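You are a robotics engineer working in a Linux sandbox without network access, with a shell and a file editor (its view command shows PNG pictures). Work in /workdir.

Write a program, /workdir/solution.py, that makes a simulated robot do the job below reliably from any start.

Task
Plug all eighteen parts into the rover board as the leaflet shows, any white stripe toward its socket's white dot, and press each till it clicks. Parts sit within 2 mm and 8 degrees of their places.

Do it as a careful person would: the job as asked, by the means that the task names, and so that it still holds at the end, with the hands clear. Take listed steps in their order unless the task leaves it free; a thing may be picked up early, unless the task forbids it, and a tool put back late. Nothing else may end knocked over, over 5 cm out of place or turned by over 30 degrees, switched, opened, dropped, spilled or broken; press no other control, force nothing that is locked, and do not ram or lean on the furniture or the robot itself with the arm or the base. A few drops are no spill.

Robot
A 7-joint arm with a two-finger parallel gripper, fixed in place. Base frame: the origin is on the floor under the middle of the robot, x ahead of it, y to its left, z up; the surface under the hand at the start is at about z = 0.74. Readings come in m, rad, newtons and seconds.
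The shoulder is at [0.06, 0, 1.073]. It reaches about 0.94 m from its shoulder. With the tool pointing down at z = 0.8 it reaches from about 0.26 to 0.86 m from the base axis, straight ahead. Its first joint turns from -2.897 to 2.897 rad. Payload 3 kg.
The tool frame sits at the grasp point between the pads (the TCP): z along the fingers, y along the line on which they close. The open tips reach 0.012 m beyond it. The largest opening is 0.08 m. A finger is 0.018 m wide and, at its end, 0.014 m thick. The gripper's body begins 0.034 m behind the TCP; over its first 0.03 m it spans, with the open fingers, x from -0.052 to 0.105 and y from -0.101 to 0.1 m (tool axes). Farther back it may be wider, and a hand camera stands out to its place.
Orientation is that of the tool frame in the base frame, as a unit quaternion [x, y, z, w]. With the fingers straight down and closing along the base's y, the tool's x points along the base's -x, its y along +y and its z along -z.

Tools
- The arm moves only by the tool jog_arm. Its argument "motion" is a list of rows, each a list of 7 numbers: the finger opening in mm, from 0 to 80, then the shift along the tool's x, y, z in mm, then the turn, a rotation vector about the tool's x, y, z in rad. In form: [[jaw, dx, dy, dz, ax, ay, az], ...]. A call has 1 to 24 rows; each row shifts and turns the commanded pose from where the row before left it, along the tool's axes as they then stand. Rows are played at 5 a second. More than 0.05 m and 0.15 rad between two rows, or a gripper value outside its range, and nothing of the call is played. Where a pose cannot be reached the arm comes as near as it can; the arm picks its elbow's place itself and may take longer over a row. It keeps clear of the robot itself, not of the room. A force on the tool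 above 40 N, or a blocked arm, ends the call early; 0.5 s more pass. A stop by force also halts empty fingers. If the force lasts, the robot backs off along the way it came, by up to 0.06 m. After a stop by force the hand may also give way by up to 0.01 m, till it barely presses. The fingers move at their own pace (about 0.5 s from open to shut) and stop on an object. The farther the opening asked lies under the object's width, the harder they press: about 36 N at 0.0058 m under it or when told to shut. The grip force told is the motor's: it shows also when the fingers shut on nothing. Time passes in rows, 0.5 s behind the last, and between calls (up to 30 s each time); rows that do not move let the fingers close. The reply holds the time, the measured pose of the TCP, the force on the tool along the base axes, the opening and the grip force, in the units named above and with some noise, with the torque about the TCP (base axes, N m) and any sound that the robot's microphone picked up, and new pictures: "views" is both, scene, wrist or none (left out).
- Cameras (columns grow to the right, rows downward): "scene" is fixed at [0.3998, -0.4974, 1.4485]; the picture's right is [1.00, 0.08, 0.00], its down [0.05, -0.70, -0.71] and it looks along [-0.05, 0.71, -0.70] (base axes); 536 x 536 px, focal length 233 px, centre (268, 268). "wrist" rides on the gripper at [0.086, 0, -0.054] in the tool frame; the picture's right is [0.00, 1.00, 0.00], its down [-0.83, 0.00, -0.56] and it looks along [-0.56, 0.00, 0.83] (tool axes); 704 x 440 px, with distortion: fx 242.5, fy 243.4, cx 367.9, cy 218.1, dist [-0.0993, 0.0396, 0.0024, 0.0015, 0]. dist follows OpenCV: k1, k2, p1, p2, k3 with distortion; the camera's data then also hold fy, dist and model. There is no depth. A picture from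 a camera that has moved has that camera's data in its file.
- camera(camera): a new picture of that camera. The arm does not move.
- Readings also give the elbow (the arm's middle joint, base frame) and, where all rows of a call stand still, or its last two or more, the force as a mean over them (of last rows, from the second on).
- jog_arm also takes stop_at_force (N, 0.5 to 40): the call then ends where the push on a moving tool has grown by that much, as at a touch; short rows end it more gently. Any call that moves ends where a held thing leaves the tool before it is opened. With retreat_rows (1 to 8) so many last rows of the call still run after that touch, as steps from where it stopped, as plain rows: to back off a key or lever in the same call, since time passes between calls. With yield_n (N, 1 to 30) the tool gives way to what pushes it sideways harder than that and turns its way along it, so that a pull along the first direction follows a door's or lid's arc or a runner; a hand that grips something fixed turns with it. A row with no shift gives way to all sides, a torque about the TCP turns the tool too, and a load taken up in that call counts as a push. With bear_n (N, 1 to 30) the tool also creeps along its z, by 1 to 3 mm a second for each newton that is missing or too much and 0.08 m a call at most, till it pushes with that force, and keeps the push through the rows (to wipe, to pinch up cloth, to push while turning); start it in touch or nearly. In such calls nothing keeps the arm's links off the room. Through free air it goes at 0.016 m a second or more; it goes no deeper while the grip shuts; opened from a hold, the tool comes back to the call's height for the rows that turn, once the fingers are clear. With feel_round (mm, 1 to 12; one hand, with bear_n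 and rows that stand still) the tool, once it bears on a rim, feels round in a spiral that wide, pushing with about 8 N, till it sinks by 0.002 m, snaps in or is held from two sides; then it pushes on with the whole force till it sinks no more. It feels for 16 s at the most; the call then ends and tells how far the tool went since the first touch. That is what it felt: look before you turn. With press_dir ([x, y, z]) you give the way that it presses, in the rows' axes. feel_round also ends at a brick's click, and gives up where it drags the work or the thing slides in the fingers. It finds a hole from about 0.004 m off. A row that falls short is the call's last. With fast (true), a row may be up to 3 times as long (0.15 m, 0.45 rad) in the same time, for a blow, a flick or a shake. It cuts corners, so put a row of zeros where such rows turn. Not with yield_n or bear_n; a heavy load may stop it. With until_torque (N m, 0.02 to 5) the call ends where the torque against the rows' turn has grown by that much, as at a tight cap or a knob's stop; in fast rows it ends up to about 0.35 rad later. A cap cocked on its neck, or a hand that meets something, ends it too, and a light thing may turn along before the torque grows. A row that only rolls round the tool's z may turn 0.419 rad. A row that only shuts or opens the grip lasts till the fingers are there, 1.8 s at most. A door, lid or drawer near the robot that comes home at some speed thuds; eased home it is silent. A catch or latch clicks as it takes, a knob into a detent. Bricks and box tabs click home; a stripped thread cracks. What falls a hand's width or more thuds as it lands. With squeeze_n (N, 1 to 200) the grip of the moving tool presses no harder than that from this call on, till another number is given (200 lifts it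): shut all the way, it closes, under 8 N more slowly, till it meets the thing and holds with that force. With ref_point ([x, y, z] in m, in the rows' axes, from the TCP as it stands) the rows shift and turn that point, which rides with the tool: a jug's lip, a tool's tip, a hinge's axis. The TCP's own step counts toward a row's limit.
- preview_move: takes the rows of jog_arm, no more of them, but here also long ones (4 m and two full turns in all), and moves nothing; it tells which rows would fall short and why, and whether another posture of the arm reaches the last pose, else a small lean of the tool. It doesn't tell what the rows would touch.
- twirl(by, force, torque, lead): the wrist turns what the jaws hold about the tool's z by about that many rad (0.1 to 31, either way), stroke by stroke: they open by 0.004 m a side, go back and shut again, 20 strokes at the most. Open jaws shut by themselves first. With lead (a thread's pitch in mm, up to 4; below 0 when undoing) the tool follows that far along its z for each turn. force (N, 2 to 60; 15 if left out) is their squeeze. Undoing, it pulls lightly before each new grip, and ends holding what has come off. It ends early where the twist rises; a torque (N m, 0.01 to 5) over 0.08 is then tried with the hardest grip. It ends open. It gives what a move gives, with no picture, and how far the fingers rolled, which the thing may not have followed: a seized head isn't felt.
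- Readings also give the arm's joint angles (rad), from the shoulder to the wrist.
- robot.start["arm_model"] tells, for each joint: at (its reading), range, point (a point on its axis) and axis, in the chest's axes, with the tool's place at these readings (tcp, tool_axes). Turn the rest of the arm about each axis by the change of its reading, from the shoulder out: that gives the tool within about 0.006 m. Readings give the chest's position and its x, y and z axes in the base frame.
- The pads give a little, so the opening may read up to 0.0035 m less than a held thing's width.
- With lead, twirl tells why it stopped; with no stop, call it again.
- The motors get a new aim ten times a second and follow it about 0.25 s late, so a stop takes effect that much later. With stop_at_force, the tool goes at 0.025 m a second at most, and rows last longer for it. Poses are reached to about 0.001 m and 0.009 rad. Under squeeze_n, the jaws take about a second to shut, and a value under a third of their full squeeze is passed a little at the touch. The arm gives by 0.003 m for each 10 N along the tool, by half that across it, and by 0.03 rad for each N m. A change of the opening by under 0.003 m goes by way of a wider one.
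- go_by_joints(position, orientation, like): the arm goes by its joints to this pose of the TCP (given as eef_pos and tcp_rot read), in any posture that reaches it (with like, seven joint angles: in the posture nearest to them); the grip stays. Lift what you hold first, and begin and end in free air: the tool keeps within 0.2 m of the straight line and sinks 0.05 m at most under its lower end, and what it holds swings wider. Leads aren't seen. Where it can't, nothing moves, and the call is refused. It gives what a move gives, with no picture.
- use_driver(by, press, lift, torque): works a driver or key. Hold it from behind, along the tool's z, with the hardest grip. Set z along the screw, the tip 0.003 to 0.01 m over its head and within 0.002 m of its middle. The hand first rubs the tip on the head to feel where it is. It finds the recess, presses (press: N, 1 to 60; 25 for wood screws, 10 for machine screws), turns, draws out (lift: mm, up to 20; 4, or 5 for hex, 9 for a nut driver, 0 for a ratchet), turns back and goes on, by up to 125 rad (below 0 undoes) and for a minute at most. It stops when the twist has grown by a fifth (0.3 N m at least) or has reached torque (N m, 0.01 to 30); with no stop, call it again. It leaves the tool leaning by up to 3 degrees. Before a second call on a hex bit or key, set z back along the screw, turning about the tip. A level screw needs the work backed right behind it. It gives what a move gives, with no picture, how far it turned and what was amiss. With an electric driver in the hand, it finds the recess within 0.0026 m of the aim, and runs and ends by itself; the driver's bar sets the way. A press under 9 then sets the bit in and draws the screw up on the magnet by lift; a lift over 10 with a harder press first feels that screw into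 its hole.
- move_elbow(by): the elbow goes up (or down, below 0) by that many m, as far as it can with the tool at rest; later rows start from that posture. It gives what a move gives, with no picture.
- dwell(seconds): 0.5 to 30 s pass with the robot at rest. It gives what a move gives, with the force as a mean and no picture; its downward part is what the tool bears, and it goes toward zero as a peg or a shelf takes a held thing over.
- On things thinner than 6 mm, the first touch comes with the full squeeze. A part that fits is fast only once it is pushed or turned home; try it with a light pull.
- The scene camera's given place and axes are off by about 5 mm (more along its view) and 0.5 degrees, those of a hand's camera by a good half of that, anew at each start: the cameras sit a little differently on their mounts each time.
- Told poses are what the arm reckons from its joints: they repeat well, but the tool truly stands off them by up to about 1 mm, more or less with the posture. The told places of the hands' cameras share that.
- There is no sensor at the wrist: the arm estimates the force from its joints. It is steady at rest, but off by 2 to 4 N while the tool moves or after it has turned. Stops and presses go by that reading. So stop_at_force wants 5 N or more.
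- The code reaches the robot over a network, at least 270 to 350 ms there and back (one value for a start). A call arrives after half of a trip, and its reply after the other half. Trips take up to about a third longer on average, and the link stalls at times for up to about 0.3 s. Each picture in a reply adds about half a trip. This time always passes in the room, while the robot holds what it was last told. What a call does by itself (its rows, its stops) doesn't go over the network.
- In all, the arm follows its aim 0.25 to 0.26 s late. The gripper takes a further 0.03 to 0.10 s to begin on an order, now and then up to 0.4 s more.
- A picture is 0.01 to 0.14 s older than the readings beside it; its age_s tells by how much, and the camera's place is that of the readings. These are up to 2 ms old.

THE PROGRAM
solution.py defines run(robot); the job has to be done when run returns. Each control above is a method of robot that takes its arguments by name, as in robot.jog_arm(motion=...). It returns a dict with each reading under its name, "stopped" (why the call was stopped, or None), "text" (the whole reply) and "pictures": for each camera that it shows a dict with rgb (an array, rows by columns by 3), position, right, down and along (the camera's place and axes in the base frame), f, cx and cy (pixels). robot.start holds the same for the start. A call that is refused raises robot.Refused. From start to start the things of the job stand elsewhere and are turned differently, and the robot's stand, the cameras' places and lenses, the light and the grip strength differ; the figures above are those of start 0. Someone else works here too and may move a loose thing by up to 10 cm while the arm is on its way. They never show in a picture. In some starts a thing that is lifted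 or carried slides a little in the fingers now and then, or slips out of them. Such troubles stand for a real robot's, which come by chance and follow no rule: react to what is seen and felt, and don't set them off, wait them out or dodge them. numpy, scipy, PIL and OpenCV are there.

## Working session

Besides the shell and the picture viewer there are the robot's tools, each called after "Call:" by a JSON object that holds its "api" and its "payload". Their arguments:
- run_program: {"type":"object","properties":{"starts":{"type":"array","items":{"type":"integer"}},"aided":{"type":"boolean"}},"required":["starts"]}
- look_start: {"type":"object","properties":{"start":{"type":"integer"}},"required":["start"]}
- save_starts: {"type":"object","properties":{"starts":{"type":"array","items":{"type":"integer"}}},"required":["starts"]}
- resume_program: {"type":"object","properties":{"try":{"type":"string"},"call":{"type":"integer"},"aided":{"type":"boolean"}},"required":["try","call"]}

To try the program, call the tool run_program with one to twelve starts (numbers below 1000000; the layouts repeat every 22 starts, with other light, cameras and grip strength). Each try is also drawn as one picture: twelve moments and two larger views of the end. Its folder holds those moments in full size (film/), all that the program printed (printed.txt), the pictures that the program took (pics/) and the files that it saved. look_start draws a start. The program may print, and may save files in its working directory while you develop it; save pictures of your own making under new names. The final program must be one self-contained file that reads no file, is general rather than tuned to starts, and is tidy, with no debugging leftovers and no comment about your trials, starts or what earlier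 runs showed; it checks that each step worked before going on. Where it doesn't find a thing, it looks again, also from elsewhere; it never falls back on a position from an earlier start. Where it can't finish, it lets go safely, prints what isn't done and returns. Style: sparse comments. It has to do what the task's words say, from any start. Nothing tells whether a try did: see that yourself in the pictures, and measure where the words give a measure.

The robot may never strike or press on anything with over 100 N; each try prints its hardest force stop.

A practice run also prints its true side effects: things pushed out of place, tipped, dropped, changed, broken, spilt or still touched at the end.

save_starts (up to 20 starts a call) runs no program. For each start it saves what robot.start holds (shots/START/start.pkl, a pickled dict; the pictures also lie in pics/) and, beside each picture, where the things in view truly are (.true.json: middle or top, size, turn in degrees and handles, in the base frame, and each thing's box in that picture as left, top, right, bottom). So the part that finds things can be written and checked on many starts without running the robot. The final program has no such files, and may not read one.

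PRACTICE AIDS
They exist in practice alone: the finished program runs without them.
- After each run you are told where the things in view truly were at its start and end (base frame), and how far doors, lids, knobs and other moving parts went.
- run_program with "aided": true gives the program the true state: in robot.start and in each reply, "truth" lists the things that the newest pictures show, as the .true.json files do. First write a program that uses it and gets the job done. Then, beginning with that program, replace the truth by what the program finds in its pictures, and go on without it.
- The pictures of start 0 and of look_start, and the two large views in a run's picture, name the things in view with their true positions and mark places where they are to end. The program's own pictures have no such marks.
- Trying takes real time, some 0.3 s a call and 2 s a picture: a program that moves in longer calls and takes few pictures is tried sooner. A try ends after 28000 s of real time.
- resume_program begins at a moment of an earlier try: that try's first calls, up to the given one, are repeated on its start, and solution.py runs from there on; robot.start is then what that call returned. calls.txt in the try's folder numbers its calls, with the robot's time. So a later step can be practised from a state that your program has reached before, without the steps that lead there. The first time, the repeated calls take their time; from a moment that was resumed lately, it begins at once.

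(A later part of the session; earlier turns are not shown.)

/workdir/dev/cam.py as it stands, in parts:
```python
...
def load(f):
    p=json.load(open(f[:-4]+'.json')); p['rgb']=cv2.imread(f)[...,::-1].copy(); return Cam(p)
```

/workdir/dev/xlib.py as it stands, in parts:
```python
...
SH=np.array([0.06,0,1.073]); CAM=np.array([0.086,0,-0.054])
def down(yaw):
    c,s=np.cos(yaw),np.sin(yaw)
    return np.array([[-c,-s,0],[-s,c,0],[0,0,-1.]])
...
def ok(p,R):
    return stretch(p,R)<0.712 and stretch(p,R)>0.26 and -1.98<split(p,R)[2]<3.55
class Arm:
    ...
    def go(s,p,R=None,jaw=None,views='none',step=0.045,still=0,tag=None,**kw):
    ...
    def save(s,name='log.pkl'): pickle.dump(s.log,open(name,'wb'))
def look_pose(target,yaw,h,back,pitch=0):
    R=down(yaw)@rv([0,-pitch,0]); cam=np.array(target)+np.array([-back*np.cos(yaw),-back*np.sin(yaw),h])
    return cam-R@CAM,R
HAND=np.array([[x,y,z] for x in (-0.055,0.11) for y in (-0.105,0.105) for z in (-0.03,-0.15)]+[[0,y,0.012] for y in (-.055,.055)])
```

View /tmp/a.png

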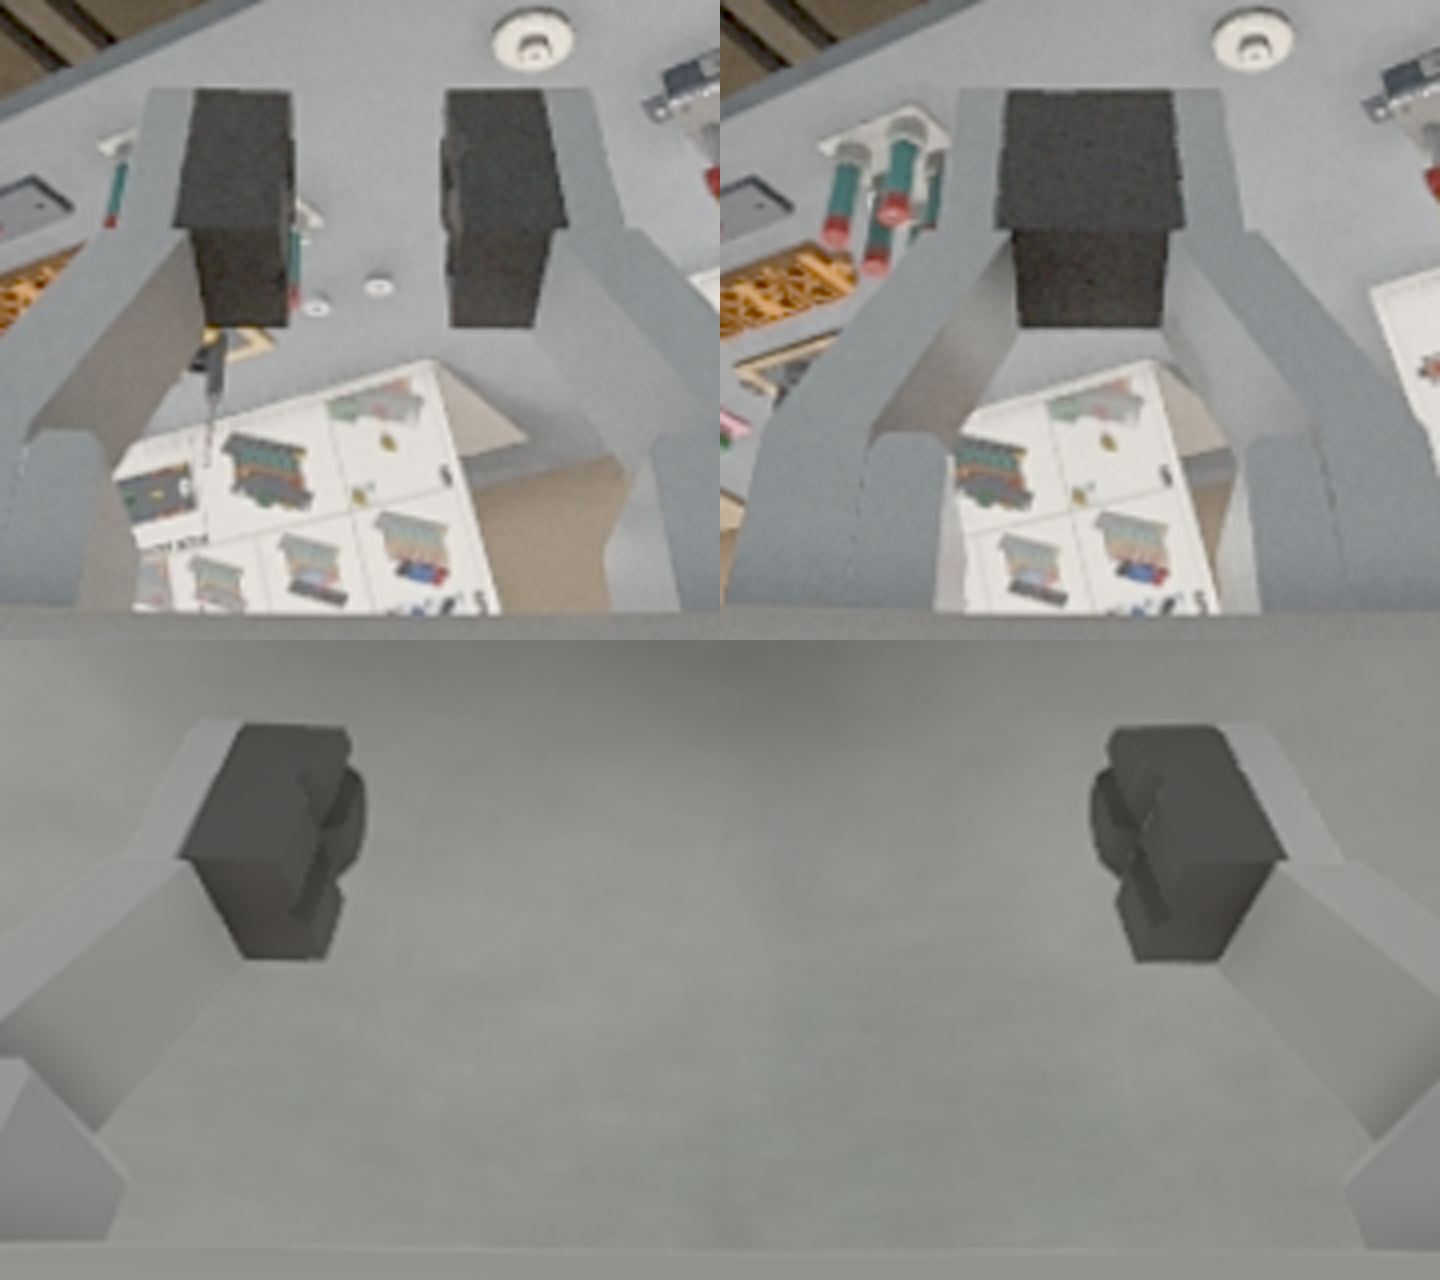

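```bash
cd /workdir; python3 - <<'E'
import cv2,numpy as np,pickle,sys
sys.path.insert(0,'dev'); from xlib import *
L=pickle.load(open('runs/004_start0/log.pkl','rb'))
def swivel(o):
    R=Rot.from_quat(o['tcp_rot']).as_matrix(); w=np.array(o['eef_pos'])-0.207*R[:,2]-SH; w/=np.linalg.norm(w)
    e=np.array(o['elbow'])-SH; s=np.cross([0,0,1],w); s/=np.linalg.norm(s)
    return np.degrees(np.arctan2(e@s,e@np.cross(w,s)))
for i,o in enumerate(L):
    if i%9==0 or i>268: print(i,o['eef_pos'],o['joint angles'],round(swivel(o)),o["joints allow a turn about the tool's z of"])
print(set(k for o in L for k in o))
E
```

```text
0 [0.4913, 0.5816, 0.9014] [1.005, 0.726, -0.094, 1.443, 0.075, 0.972, 1.197] 4 [1.047, -5.236]
9 [0.4302, 0.5739, 0.8423] [0.559, 0.775, 0.515, 1.648, -0.478, 0.845, -2.018] -23 [4.712, -1.745]
18 [0.4854, 0.4094, 0.789] [0.513, 0.604, 0.241, 2.04, -0.267, 0.531, -1.307] -10 [4.189, -2.793]
27 [0.5197, 0.3412, 0.7898] [1.084, 0.602, -0.419, 2.1, 0.468, 0.527, 1.473] 17 [0.873, -6.109]
36 [0.6134, 0.4103, 0.7893] [0.759, 0.817, -0.14, 1.609, 0.154, 0.726, -1.494] 7 [4.014, -2.618]
45 [0.646, 0.3409, 0.789] [1.136, 0.972, -0.723, 1.621, 0.799, 0.866, 1.436] 38 [0.698, -5.934]
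54 [0.5505, 0.2585, 0.7894] [0.92, 0.562, -0.4, 2.166, 0.447, 0.494, -0.433] 15 [2.967, -4.189]
63 [0.4857, 0.2181, 0.7892] [0.353, 0.382, 0.101, 2.449, -0.126, 0.314, -2.766] -3 [5.76, -1.571]
72 [0.3563, 0.4834, 0.7891] [1.018, 0.538, 0.003, 2.14, 0.0, 0.461, -1.389] 0 [4.189, -2.967]
81 [0.416, 0.4354, 0.7891] [1.442, 0.616, -0.52, 2.124, 0.585, 0.543, 0.799] 21 [1.571, -5.585]
90 [0.2252, 0.6481, 0.7895] [1.553, 0.78, -0.255, 1.707, 0.276, 0.689, 0.319] 13 [2.094, -4.538]
99 [0.1707, 0.5946, 0.7891] [1.126, 0.635, 0.255, 1.983, -0.291, 0.559, -1.97] -11 [4.887, -2.094]
108 [0.3437, 0.7205, 0.789] [1.391, 1.15, -0.335, 1.023, 0.358, 1.023, 1.681] 21 [0.524, -5.76]
117 [0.2741, 0.6894, 0.7889] [1.253, 0.909, 0.023, 1.426, -0.03, 0.808, -0.105] -1 [2.443, -3.84]
126 [0.2571, 0.6152, 0.789] [0.773, 0.799, 0.522, 1.787, -0.581, 0.712, -2.503] -25 [5.411, -1.396]
135 [0.3076, 0.503, 0.7889] [0.86, 0.543, 0.232, 2.154, -0.269, 0.473, -1.197] -9 [4.189, -2.967]
144 [0.3716, 0.4612, 0.7893] [1.309, 0.546, -0.304, 2.168, 0.347, 0.473, 0.958] 11 [1.571, -5.585]
153 [0.2698, 0.5663, 0.7895] [1.316, 0.613, -0.098, 1.997, 0.11, 0.532, 0.408] 4 [2.269, -4.712]
162 [0.2103, 0.5186, 0.7889] [0.82, 0.543, 0.422, 2.215, -0.485, 0.471, -1.827] -15 [4.887, -2.094]
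171 [0.3491, 0.31, 0.7888] [0.314, 0.33, 0.403, 2.602, -0.511, 0.262, -1.78] -11 [5.061, -2.269]
180 [0.4204, 0.2808, 0.7892] [0.963, 0.358, -0.248, 2.512, 0.298, 0.293, 0.864] 7 [1.745, -5.585]
189 [0.4808, 0.4533, 0.7878] [1.086, 0.67, -0.264, 1.923, 0.309, 0.588, 1.0] 12 [1.396, -5.411]
198 [0.4048, 0.4659, 0.7878] [0.517, 0.618, 0.396, 2.068, -0.447, 0.541, -1.78] -16 [4.712, -2.269]
207 [0.4956, 0.3189, 0.7873] [0.518, 0.494, 0.101, 2.232, -0.108, 0.422, 1.182] -4 [1.745, -5.411]
216 [0.4296, 0.3584, 0.7875] [0.087, 0.562, 0.607, 2.281, -0.705, 0.49, -0.983] -22 [4.363, -2.967]
225 [0.3719, 0.7165, 0.8993] [0.745, 1.152, 0.84, 0.956, -0.778, 1.306, -2.569] -47 [4.887, -1.047]
234 [0.2586, 0.375, 0.7885] [0.101, 0.482, 0.81, 2.546, -0.965, 0.419, -1.365] -25 [4.887, -2.443]
243 [0.3348, 0.3791, 0.788] [0.555, 0.393, 0.323, 2.468, -0.386, 0.325, 0.803] -10 [2.269, -4.887]
252 [0.6046, 0.2227, 0.7886] [0.468, 0.585, -0.075, 2.051, 0.084, 0.513, 1.056] 3 [1.571, -5.411]
261 [0.5509, 0.276, 0.7881] [0.037, 0.597, 0.445, 2.124, -0.51, 0.531, -1.131] -18 [4.189, -2.793]
269 [0.3897, -0.2499, 1.1008] [-2.733, 0.728, 2.251, 2.4, -0.567, 1.307, 2.033] -36 [0.0, -6.109]
270 [0.3893, -0.2498, 1.1004] [-2.585, 0.871, 2.169, 2.386, -0.698, 1.398, 1.356] -46 [0.873, -5.411]
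271 [0.3894, -0.2494, 1.1008] [-2.456, 1.028, 2.122, 2.368, -0.822, 1.515, 0.679] -57 [1.571, -4.538]
272 [0.3898, -0.2498, 1.1007] [-2.347, 1.175, 2.105, 2.349, -0.922, 1.639, -0.023] -66 [2.443, -3.84]
273 [0.3893, -0.2496, 1.1009] [-2.26, 1.311, 2.11, 2.335, -1.004, 1.754, -0.742] -75 [3.142, -2.967]
274 [0.3896, -0.2499, 1.1009] [-2.183, 1.431, 2.126, 2.323, -1.072, 1.861, -1.477] -83 [4.014, -2.269]
275 [0.3892, -0.2499, 1.101] [-2.18, 1.436, 2.128, 2.321, -1.075, 1.869, -2.258] -84 [4.712, -1.396]
276 [0.3895, -0.25, 1.1007] [-2.482, 0.986, 2.128, 2.368, -0.789, 1.491, 0.021] -54 [2.269, -4.014]
277 [0.3895, -0.2501, 1.1007] [-2.482, 0.986, 2.128, 2.368, -0.789, 1.491, 0.021] -54 [2.269, -4.014]
{'time', 'joint angles', 'grasp_force', 'text', 'stopped', 'tag', 'width', "joints allow a turn about the tool's z of", 'truth', 'ft_force', 'chest position', 'chest axes', 'mean force', 'pictures', 'eef_pos', 'elbow', 'tcp_rot', 'moment'}
```

```bash
cd /workdir
cat dev/xlib.py > solution.py; cat >> solution.py <<'E'
def run(robot):
    a=Arm(robot); t0=time.time()
    a.log.append(dict(robot.start,tag=('start',)))
    T={}
    def note(o):
        for t in o.get('truth',[]): T[(t['name'],tuple(t['centre']))]=t
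    def get(n): return next((t for k,t in T.items() if k[0]==n),None)
    note(robot.start)
    names=('module','relay','plug','fuse')
    parts=lambda:[t for t in T.values() if t['name'].endswith(names)]
    m=np.median([t['centre'] for t in parts()],0); az=np.arctan2(m[1],m[0]-0.06)
    note(a.go([m[0],m[1],0.98],down(az),views='wrist',tag=('first',)))
    for y in (0,0.6,-0.6):
        if get('module holder') and get('rover board leaflet'): break
        note(a.go([m[0],m[1],0.88],down(az+y),views='wrist',tag=('first',)))
    H=get('module holder'); Lf=get('rover board leaflet'); print(H,Lf)
    Y=np.radians((H['yaw']+90+90)%180-90); u=np.array([np.cos(Y),np.sin(Y),0]); v=np.array([-u[1],u[0],0]); Hc=np.array(H['centre'])
    C=Hc+0.183*u; C[2]=0.762
    ly=np.radians((Lf['yaw']+180)%180-90); Ln=np.array([np.cos(ly),np.sin(ly),0]); L0=np.array(Lf['centre'])-Ln*Lf['size'][1]/2
    def free(p,R):
        P=p+HAND@R.T; side=np.abs((P-L0)@[-Ln[1],Ln[0],0]).min()
        if ((P-L0)@Ln>(P[:,2]-0.74)*0.6-0.015+(0.03 if side>0.22 else 0)).any(): return False
        if ((P-Hc)@v>0.375).any() or P[:,2].min()<0.776: return False
        return ok(p,R)
    def shot(p,R,tag):
        if free(p,R): note(a.go(p,R,views='wrist',still=1,tag=tag)); return True
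    for y,h,b,pt in ((-1.4,0.15,0.06,0),(-0.7,0.2,0.02,-0.35),(0,0.15,0.07,0),(0,0.13,0.14,0.35),(0.9,0.2,0.08,0),(1.6,0.15,0.06,0),(2.4,0.17,0.04,0),(3.1,0.17,0.03,0)):
        shot(*look_pose(C-0.02*u,Y+y,h,b,pt),('board',))
    a.go(a.cp*[1,1,0]+[0,0,0.9])
    for k,du in enumerate((0.10,0.0,-0.10)):
        for dv in np.linspace(-0.3,0.25,5)[::1 if k%2 else -1]:
            shot(*look_pose(Hc+du*u+dv*v,Y,0.19,0),('survey',))
    print('survey',len(a.log),len(parts()),round(time.time()-t0))
    rng=np.random.default_rng(0)
    for i,t in enumerate(sorted(parts(),key=lambda t:np.array(t['centre'])@v)):
        c=np.array(t['centre']); az=np.arctan2(c[1],c[0]-0.06); first=True
        ys=np.arange(-1.9+rng.random()*0.3,3.6,1.05)[::1 if i%2 else -1]
        for j,y in enumerate(ys):
            for h,b in ((0.092,0.065 if j%2 else 0.03),(0.1,0.11),(0.13,0.16)):
                p,R=look_pose([c[0],c[1],0.752],az+y,h,b)
                if free(p,R):
                    if first: a.go(p*[1,1,0]+[0,0,0.84],R) if free(p*[1,1,0]+[0,0,0.84],R) else None; first=False
                    shot(p,R,(i,t['name'],t['centre'])); break
    print(len(a.log),round(time.time()-t0))
    a.log[0]['all']=list(T.values())
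    a.save()
E
```

```text
(no output)
```

Call:
{"api": "run_program", "payload": {"starts": [16,17,14,3,5,13], "aided": true}}

```text
start 16: the program crashed; ended at 9 s after 4 calls; force stops 0; side effects: none; picture: runs/005_start16/film.png
truly, at the start (base frame, m): controller module middle [0.235, 0.568, 0.757], turned 127.0 degrees; radio module middle [0.331, 0.27, 0.752], turned 140.0 degrees; regulator module middle [0.301, 0.32, 0.751], turned 122.0 degrees; motor driver module middle [0.417, 0.171, 0.751], turned -57.0 degrees; motor driver module middle [0.411, 0.491, 0.756], turned 33.0 degrees; relay middle [0.613, 0.375, 0.751], turned -22.0 degrees; terminal plug middle [0.272, 0.387, 0.75], turned 115.0 degrees; terminal plug middle [0.445, 0.433, 0.752], turned 156.0 degrees; terminal plug middle [0.528, 0.334, 0.75], turned 108.0 degrees; terminal plug middle [0.485, 0.129, 0.75], turned -45.0 degrees; brown fuse middle [0.306, 0.512, 0.757], turned -62.0 degrees; red fuse middle [0.416, 0.302, 0.757], turned -80.0 degrees; blue fuse middle [0.369, 0.336, 0.757], turned -164.0 degrees; scrap tray middle [0.572, 0.075, 0.751], turned -58.0 degrees; thumb nut middle [0.712, 0.059, 0.822], turned -58.0 degrees; red bridge middle [0.761, -0.018, 0.81], turned -58.0 degrees
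truly, at the end (base frame, m): controller module middle [0.235, 0.568, 0.757], turned 127.0 degrees; gyro module middle [0.326, 0.724, 0.748], turned 33.0 degrees; radio module middle [0.331, 0.27, 0.752], turned 140.0 degrees; regulator module middle [0.301, 0.32, 0.751], turned 122.0 degrees; motor driver module middle [0.417, 0.171, 0.751], turned -57.0 degrees; motor driver module middle [0.411, 0.491, 0.756], turned 33.0 degrees; relay middle [0.613, 0.375, 0.751], turned -22.0 degrees; relay middle [0.259, 0.448, 0.751], turned -123.0 degrees; terminal plug middle [0.272, 0.387, 0.75], turned 115.0 degrees; terminal plug middle [0.445, 0.433, 0.752], turned 156.0 degrees; terminal plug middle [0.528, 0.334, 0.75], turned 108.0 degrees; terminal plug middle [0.485, 0.129, 0.75], turned -45.0 degrees; brown fuse middle [0.306, 0.512, 0.757], turned -62.0 degrees; red fuse middle [0.416, 0.302, 0.757], turned -80.0 degrees; blue fuse middle [0.369, 0.336, 0.757], turned -164.0 degrees; module holder middle [0.351, 0.451, 0.747], turned -57.0 degrees
{'name': 'module holder', 'centre': [0.351, 0.451, 0.747], 'size': [0.49, 0.124, 0.015], 'yaw': -57.0, 'tilt': 0, 'foot_top_z': [0.74, 0.755]} None
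Traceback (most recent call last):
  File "solution.py", line 70, in run
    ly=np.radians((Lf['yaw']+180)%180-90); Ln=np.array([np.cos(ly),np.sin(ly),0]); L0=np.array(Lf['centre'])-Ln*Lf['size'][1]/2
                   ~~^^^^^^^
TypeError: 'NoneType' object is not subscriptable

start 17: the program crashed; ended at 10 s after 4 calls; force stops 0; side effects: none; picture: runs/005_start17/film.png
truly, at the start (base frame, m): controller module middle [0.256, 0.544, 0.756], turned -42.0 degrees; gyro module middle [0.149, 0.717, 0.755], turned -70.0 degrees; radio module middle [0.374, 0.216, 0.752], turned -100.0 degrees; regulator module middle [0.449, 0.283, 0.751], turned -137.0 degrees; buzzer module middle [0.304, 0.585, 0.749], turned 78.0 degrees; motor driver module middle [0.27, 0.816, 0.751], turned 125.0 degrees; motor driver module middle [0.136, 0.542, 0.748], turned -63.0 degrees; motor driver module middle [0.539, 0.452, 0.751], turned 96.0 degrees; motor driver module middle [0.479, 0.316, 0.751], turned 163.0 degrees; relay middle [0.074, 0.71, 0.751], turned 40.0 degrees; relay middle [0.267, 0.745, 0.751], turned 96.0 degrees; terminal plug middle [0.344, 0.547, 0.751], turned 18.0 degrees; terminal plug middle [0.523, 0.372, 0.75], turned 67.0 degrees; terminal plug middle [0.11, 0.565, 0.746], turned 115.0 degrees; terminal plug middle [0.317, 0.296, 0.75], turned -66.0 degrees; red fuse middle [0.414, 0.462, 0.758], turned 147.0 degrees
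truly, at the end (base frame, m): controller module middle [0.256, 0.544, 0.756], turned -42.0 degrees; gyro module middle [0.149, 0.717, 0.755], turned -70.0 degrees; radio module middle [0.374, 0.216, 0.752], turned -100.0 degrees; regulator module middle [0.449, 0.283, 0.751], turned -137.0 degrees; buzzer module middle [0.304, 0.585, 0.749], turned 78.0 degrees; motor driver module middle [0.27, 0.816, 0.751], turned 125.0 degrees; motor driver module middle [0.136, 0.542, 0.748], turned -63.0 degrees; motor driver module middle [0.539, 0.452, 0.751], turned 96.0 degrees; motor driver module middle [0.479, 0.316, 0.751], turned 163.0 degrees; relay middle [0.074, 0.71, 0.751], turned 40.0 degrees; relay middle [0.267, 0.745, 0.751], turned 96.0 degrees; terminal plug middle [0.344, 0.547, 0.751], turned 18.0 degrees; terminal plug middle [0.523, 0.372, 0.75], turned 67.0 degrees; terminal plug middle [0.11, 0.565, 0.746], turned 115.0 degrees; terminal plug middle [0.317, 0.296, 0.75], turned -66.0 degrees; brown fuse middle [0.113, 0.642, 0.757], turned 160.0 degrees
None None
Traceback (most recent call last):
  File "solution.py", line 68, in run
    Y=np.radians((H['yaw']+90+90)%180-90); u=np.array([np.cos(Y),np.sin(Y),0]); v=np.array([-u[1],u[0],0]); Hc=np.array(H['centre'])
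                  ~^^^^^^^
TypeError: 'NoneType' object is not subscriptable

start 14: the program crashed; ended at 9 s after 4 calls; force stops 0; side effects: none; picture: runs/005_start14/film.png
truly, at the start (base frame, m): controller module middle [0.489, 0.193, 0.755], turned 80.0 degrees; gyro module middle [0.319, 0.487, 0.755], turned -55.0 degrees; radio module middle [0.754, 0.287, 0.752], turned 131.0 degrees; regulator module middle [0.431, 0.342, 0.758], turned 134.0 degrees; buzzer module middle [0.449, 0.74, 0.749], turned -124.0 degrees; motor driver module middle [0.258, 0.719, 0.751], turned 98.0 degrees; motor driver module middle [0.666, 0.338, 0.751], turned 151.0 degrees; motor driver module middle [0.215, 0.6, 0.751], turned 148.0 degrees; motor driver module middle [0.533, 0.388, 0.751], turned 33.0 degrees; relay middle [0.296, 0.442, 0.751], turned 162.0 degrees; relay middle [0.376, 0.726, 0.751], turned 179.0 degrees; terminal plug middle [0.462, 0.68, 0.75], turned 36.0 degrees; terminal plug middle [0.351, 0.363, 0.75], turned -143.0 degrees; terminal plug middle [0.177, 0.666, 0.75], turned -13.0 degrees; terminal plug middle [0.62, 0.198, 0.75], turned -8.0 degrees; brown fuse middle [0.388, 0.658, 0.75], turned 86.0 degrees
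truly, at the end (base frame, m): controller module middle [0.489, 0.193, 0.755], turned 80.0 degrees; gyro module middle [0.319, 0.487, 0.755], turned -55.0 degrees; radio module middle [0.754, 0.287, 0.752], turned 131.0 degrees; regulator module middle [0.431, 0.342, 0.758], turned 134.0 degrees; buzzer module middle [0.449, 0.74, 0.749], turned -124.0 degrees; motor driver module middle [0.258, 0.719, 0.751], turned 98.0 degrees; motor driver module middle [0.666, 0.338, 0.751], turned 151.0 degrees; motor driver module middle [0.215, 0.6, 0.751], turned 148.0 degrees; motor driver module middle [0.533, 0.388, 0.751], turned 33.0 degrees; relay middle [0.296, 0.442, 0.751], turned 162.0 degrees; relay middle [0.376, 0.726, 0.751], turned 179.0 degrees; terminal plug middle [0.462, 0.68, 0.75], turned 36.0 degrees; terminal plug middle [0.351, 0.363, 0.75], turned -143.0 degrees; terminal plug middle [0.177, 0.666, 0.75], turned -13.0 degrees; terminal plug middle [0.62, 0.198, 0.75], turned -8.0 degrees; brown fuse middle [0.388, 0.658, 0.75], turned 86.0 degrees
None None
Traceback (most recent call last):
  File "solution.py", line 68, in run
    Y=np.radians((H['yaw']+90+90)%180-90); u=np.array([np.cos(Y),np.sin(Y),0]); v=np.array([-u[1],u[0],0]); Hc=np.array(H['centre'])
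                  ~^^^^^^^
TypeError: 'NoneType' object is not subscriptable

start 3: the program crashed; ended at 9 s after 4 calls; force stops 0; side effects: none; picture: runs/005_start3/film.png
truly, at the start (base frame, m): controller module middle [0.283, 0.456, 0.756], turned 168.0 degrees; gyro module middle [0.48, 0.313, 0.747], turned 152.0 degrees; radio module middle [0.588, 0.227, 0.752], turned 173.0 degrees; regulator module middle [0.311, 0.241, 0.751], turned -96.0 degrees; motor driver module middle [0.42, 0.375, 0.748], turned -66.0 degrees; motor driver module middle [0.336, 0.302, 0.761], turned 114.0 degrees; relay middle [0.219, 0.411, 0.748], turned -92.0 degrees; terminal plug middle [0.354, 0.478, 0.753], turned 73.0 degrees; terminal plug middle [0.581, 0.342, 0.75], turned -131.0 degrees; terminal plug middle [0.263, 0.318, 0.75], turned -50.0 degrees; terminal plug middle [0.628, 0.252, 0.75], turned 34.0 degrees; brown fuse middle [0.353, 0.15, 0.743], turned -7.0 degrees; red fuse middle [0.511, 0.187, 0.75], turned -61.0 degrees; blue fuse middle [0.383, 0.444, 0.75], turned -62.0 degrees; thumb nut middle [0.676, 0.024, 0.822], turned -58.0 degrees; scrap tray middle [0.536, 0.04, 0.751], turned -58.0 degrees
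truly, at the end (base frame, m): controller module middle [0.283, 0.456, 0.756], turned 168.0 degrees; gyro module middle [0.48, 0.313, 0.747], turned 152.0 degrees; radio module middle [0.588, 0.227, 0.752], turned 173.0 degrees; regulator module middle [0.311, 0.241, 0.751], turned -96.0 degrees; buzzer module middle [0.18, 0.458, 0.749], turned 75.0 degrees; motor driver module middle [0.286, 0.627, 0.748], turned -52.0 degrees; motor driver module middle [0.42, 0.375, 0.748], turned -66.0 degrees; motor driver module middle [0.389, 0.72, 0.751], turned -104.0 degrees; motor driver module middle [0.336, 0.302, 0.761], turned 114.0 degrees; relay middle [0.219, 0.411, 0.748], turned -92.0 degrees; terminal plug middle [0.354, 0.478, 0.753], turned 73.0 degrees; terminal plug middle [0.581, 0.342, 0.75], turned -131.0 degrees; terminal plug middle [0.263, 0.318, 0.75], turned -50.0 degrees; terminal plug middle [0.628, 0.252, 0.75], turned 34.0 degrees; brown fuse middle [0.353, 0.15, 0.743], turned -7.0 degrees; red fuse middle [0.511, 0.187, 0.75], turned -61.0 degrees
None None
Traceback (most recent call last):
  File "solution.py", line 68, in run
    Y=np.radians((H['yaw']+90+90)%180-90); u=np.array([np.cos(Y),np.sin(Y),0]); v=np.array([-u[1],u[0],0]); Hc=np.array(H['centre'])
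                  ~^^^^^^^
TypeError: 'NoneType' object is not subscriptable

start 5: the program crashed; ended at 11 s after 4 calls; force stops 0; side effects: none; picture: runs/005_start5/film.png
truly, at the start (base frame, m): controller module middle [0.301, 0.466, 0.755], turned 39.0 degrees; gyro module middle [0.468, 0.163, 0.748], turned 165.0 degrees; radio module middle [0.371, 0.631, 0.753], turned 30.0 degrees; regulator module middle [0.467, 0.363, 0.758], turned -64.0 degrees; buzzer module middle [0.64, 0.393, 0.749], turned -53.0 degrees; motor driver module middle [0.19, 0.719, 0.751], turned 27.0 degrees; motor driver module middle [0.361, 0.484, 0.758], turned -100.0 degrees; motor driver module middle [0.467, 0.464, 0.75], turned 40.0 degrees; motor driver module middle [0.61, 0.226, 0.751], turned -82.0 degrees; relay middle [0.24, 0.525, 0.751], turned 175.0 degrees; relay middle [0.679, 0.348, 0.751], turned 42.0 degrees; terminal plug middle [0.207, 0.66, 0.748], turned -119.0 degrees; terminal plug middle [0.386, 0.669, 0.746], turned -141.0 degrees; terminal plug middle [0.282, 0.777, 0.75], turned 123.0 degrees; terminal plug middle [0.55, 0.192, 0.75], turned -30.0 degrees; brown fuse middle [0.25, 0.565, 0.757], turned -116.0 degrees
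truly, at the end (base frame, m): controller module middle [0.301, 0.466, 0.755], turned 39.0 degrees; gyro module middle [0.468, 0.163, 0.748], turned 165.0 degrees; radio module middle [0.371, 0.631, 0.753], turned 30.0 degrees; regulator module middle [0.467, 0.363, 0.758], turned -64.0 degrees; buzzer module middle [0.64, 0.393, 0.749], turned -53.0 degrees; motor driver module middle [0.19, 0.719, 0.751], turned 27.0 degrees; motor driver module middle [0.361, 0.484, 0.758], turned -100.0 degrees; motor driver module middle [0.467, 0.464, 0.75], turned 40.0 degrees; motor driver module middle [0.61, 0.226, 0.751], turned -82.0 degrees; relay middle [0.24, 0.525, 0.751], turned 175.0 degrees; relay middle [0.679, 0.348, 0.751], turned 42.0 degrees; terminal plug middle [0.207, 0.66, 0.748], turned -119.0 degrees; terminal plug middle [0.386, 0.669, 0.746], turned -141.0 degrees; terminal plug middle [0.282, 0.777, 0.75], turned 123.0 degrees; terminal plug middle [0.55, 0.192, 0.75], turned -30.0 degrees; brown fuse middle [0.25, 0.565, 0.757], turned -116.0 degrees
None None
Traceback (most recent call last):
  File "solution.py", line 68, in run
    Y=np.radians((H['yaw']+90+90)%180-90); u=np.array([np.cos(Y),np.sin(Y),0]); v=np.array([-u[1],u[0],0]); Hc=np.array(H['centre'])
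                  ~^^^^^^^
TypeError: 'NoneType' object is not subscriptable

start 13: the program crashed; ended at 8 s after 4 calls; force stops 0; side effects: none; picture: runs/005_start13/film.png
truly, at the start (base frame, m): controller module middle [0.478, 0.217, 0.756], turned 61.0 degrees; gyro module middle [0.652, 0.224, 0.748], turned -19.0 degrees; radio module middle [0.533, 0.145, 0.759], turned 147.0 degrees; regulator module middle [0.544, -0.115, 0.749], turned -90.0 degrees; buzzer module middle [0.426, 0.072, 0.749], turned -83.0 degrees; motor driver module middle [0.581, 0.074, 0.748], turned 58.0 degrees; motor driver module middle [0.478, -0.051, 0.758], turned 30.0 degrees; motor driver module middle [0.649, -0.203, 0.751], turned -67.0 degrees; motor driver module middle [0.572, 0.034, 0.748], turned -81.0 degrees; relay middle [0.529, 0.357, 0.751], turned -28.0 degrees; relay middle [0.692, 0.227, 0.751], turned 16.0 degrees; terminal plug middle [0.705, 0.284, 0.75], turned 22.0 degrees; terminal plug middle [0.608, -0.333, 0.75], turned -10.0 degrees; terminal plug middle [0.543, 0.398, 0.75], turned 91.0 degrees; terminal plug middle [0.498, 0.055, 0.757], turned -127.0 degrees; brown fuse middle [0.605, 0.175, 0.743], turned 114.0 degrees
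truly, at the end (base frame, m): controller module middle [0.478, 0.217, 0.756], turned 61.0 degrees; gyro module middle [0.652, 0.224, 0.748], turned -19.0 degrees; radio module middle [0.533, 0.145, 0.759], turned 147.0 degrees; regulator module middle [0.544, -0.115, 0.749], turned -90.0 degrees; buzzer module middle [0.426, 0.072, 0.749], turned -83.0 degrees; motor driver module middle [0.581, 0.074, 0.748], turned 58.0 degrees; motor driver module middle [0.478, -0.051, 0.758], turned 30.0 degrees; motor driver module middle [0.649, -0.203, 0.751], turned -67.0 degrees; motor driver module middle [0.572, 0.034, 0.748], turned -81.0 degrees; relay middle [0.529, 0.357, 0.751], turned -28.0 degrees; relay middle [0.692, 0.227, 0.751], turned 16.0 degrees; terminal plug middle [0.705, 0.284, 0.75], turned 22.0 degrees; terminal plug middle [0.608, -0.333, 0.75], turned -10.0 degrees; terminal plug middle [0.543, 0.398, 0.75], turned 91.0 degrees; terminal plug middle [0.498, 0.055, 0.757], turned -127.0 degrees; brown fuse middle [0.605, 0.175, 0.743], turned 114.0 degrees
{'name': 'module holder', 'centre': [0.498, 0.059, 0.747], 'size': [0.49, 0.124, 0.015], 'yaw': -103.0, 'tilt': 0, 'foot_top_z': [0.74, 0.755]} None
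Traceback (most recent call last):
  File "solution.py", line 70, in run
    ly=np.radians((Lf['yaw']+180)%180-90); Ln=np.array([np.cos(ly),np.sin(ly),0]); L0=np.array(Lf['centre'])-Ln*Lf['size'][1]/2
                   ~~^^^^^^^
TypeError: 'NoneType' object is not subscriptable
```

```bash
cd /workdir; ls runs
```

```text
002_start2
003_start0
004_start0
005_start13
005_start14
005_start16
005_start17
005_start3
005_start5
```

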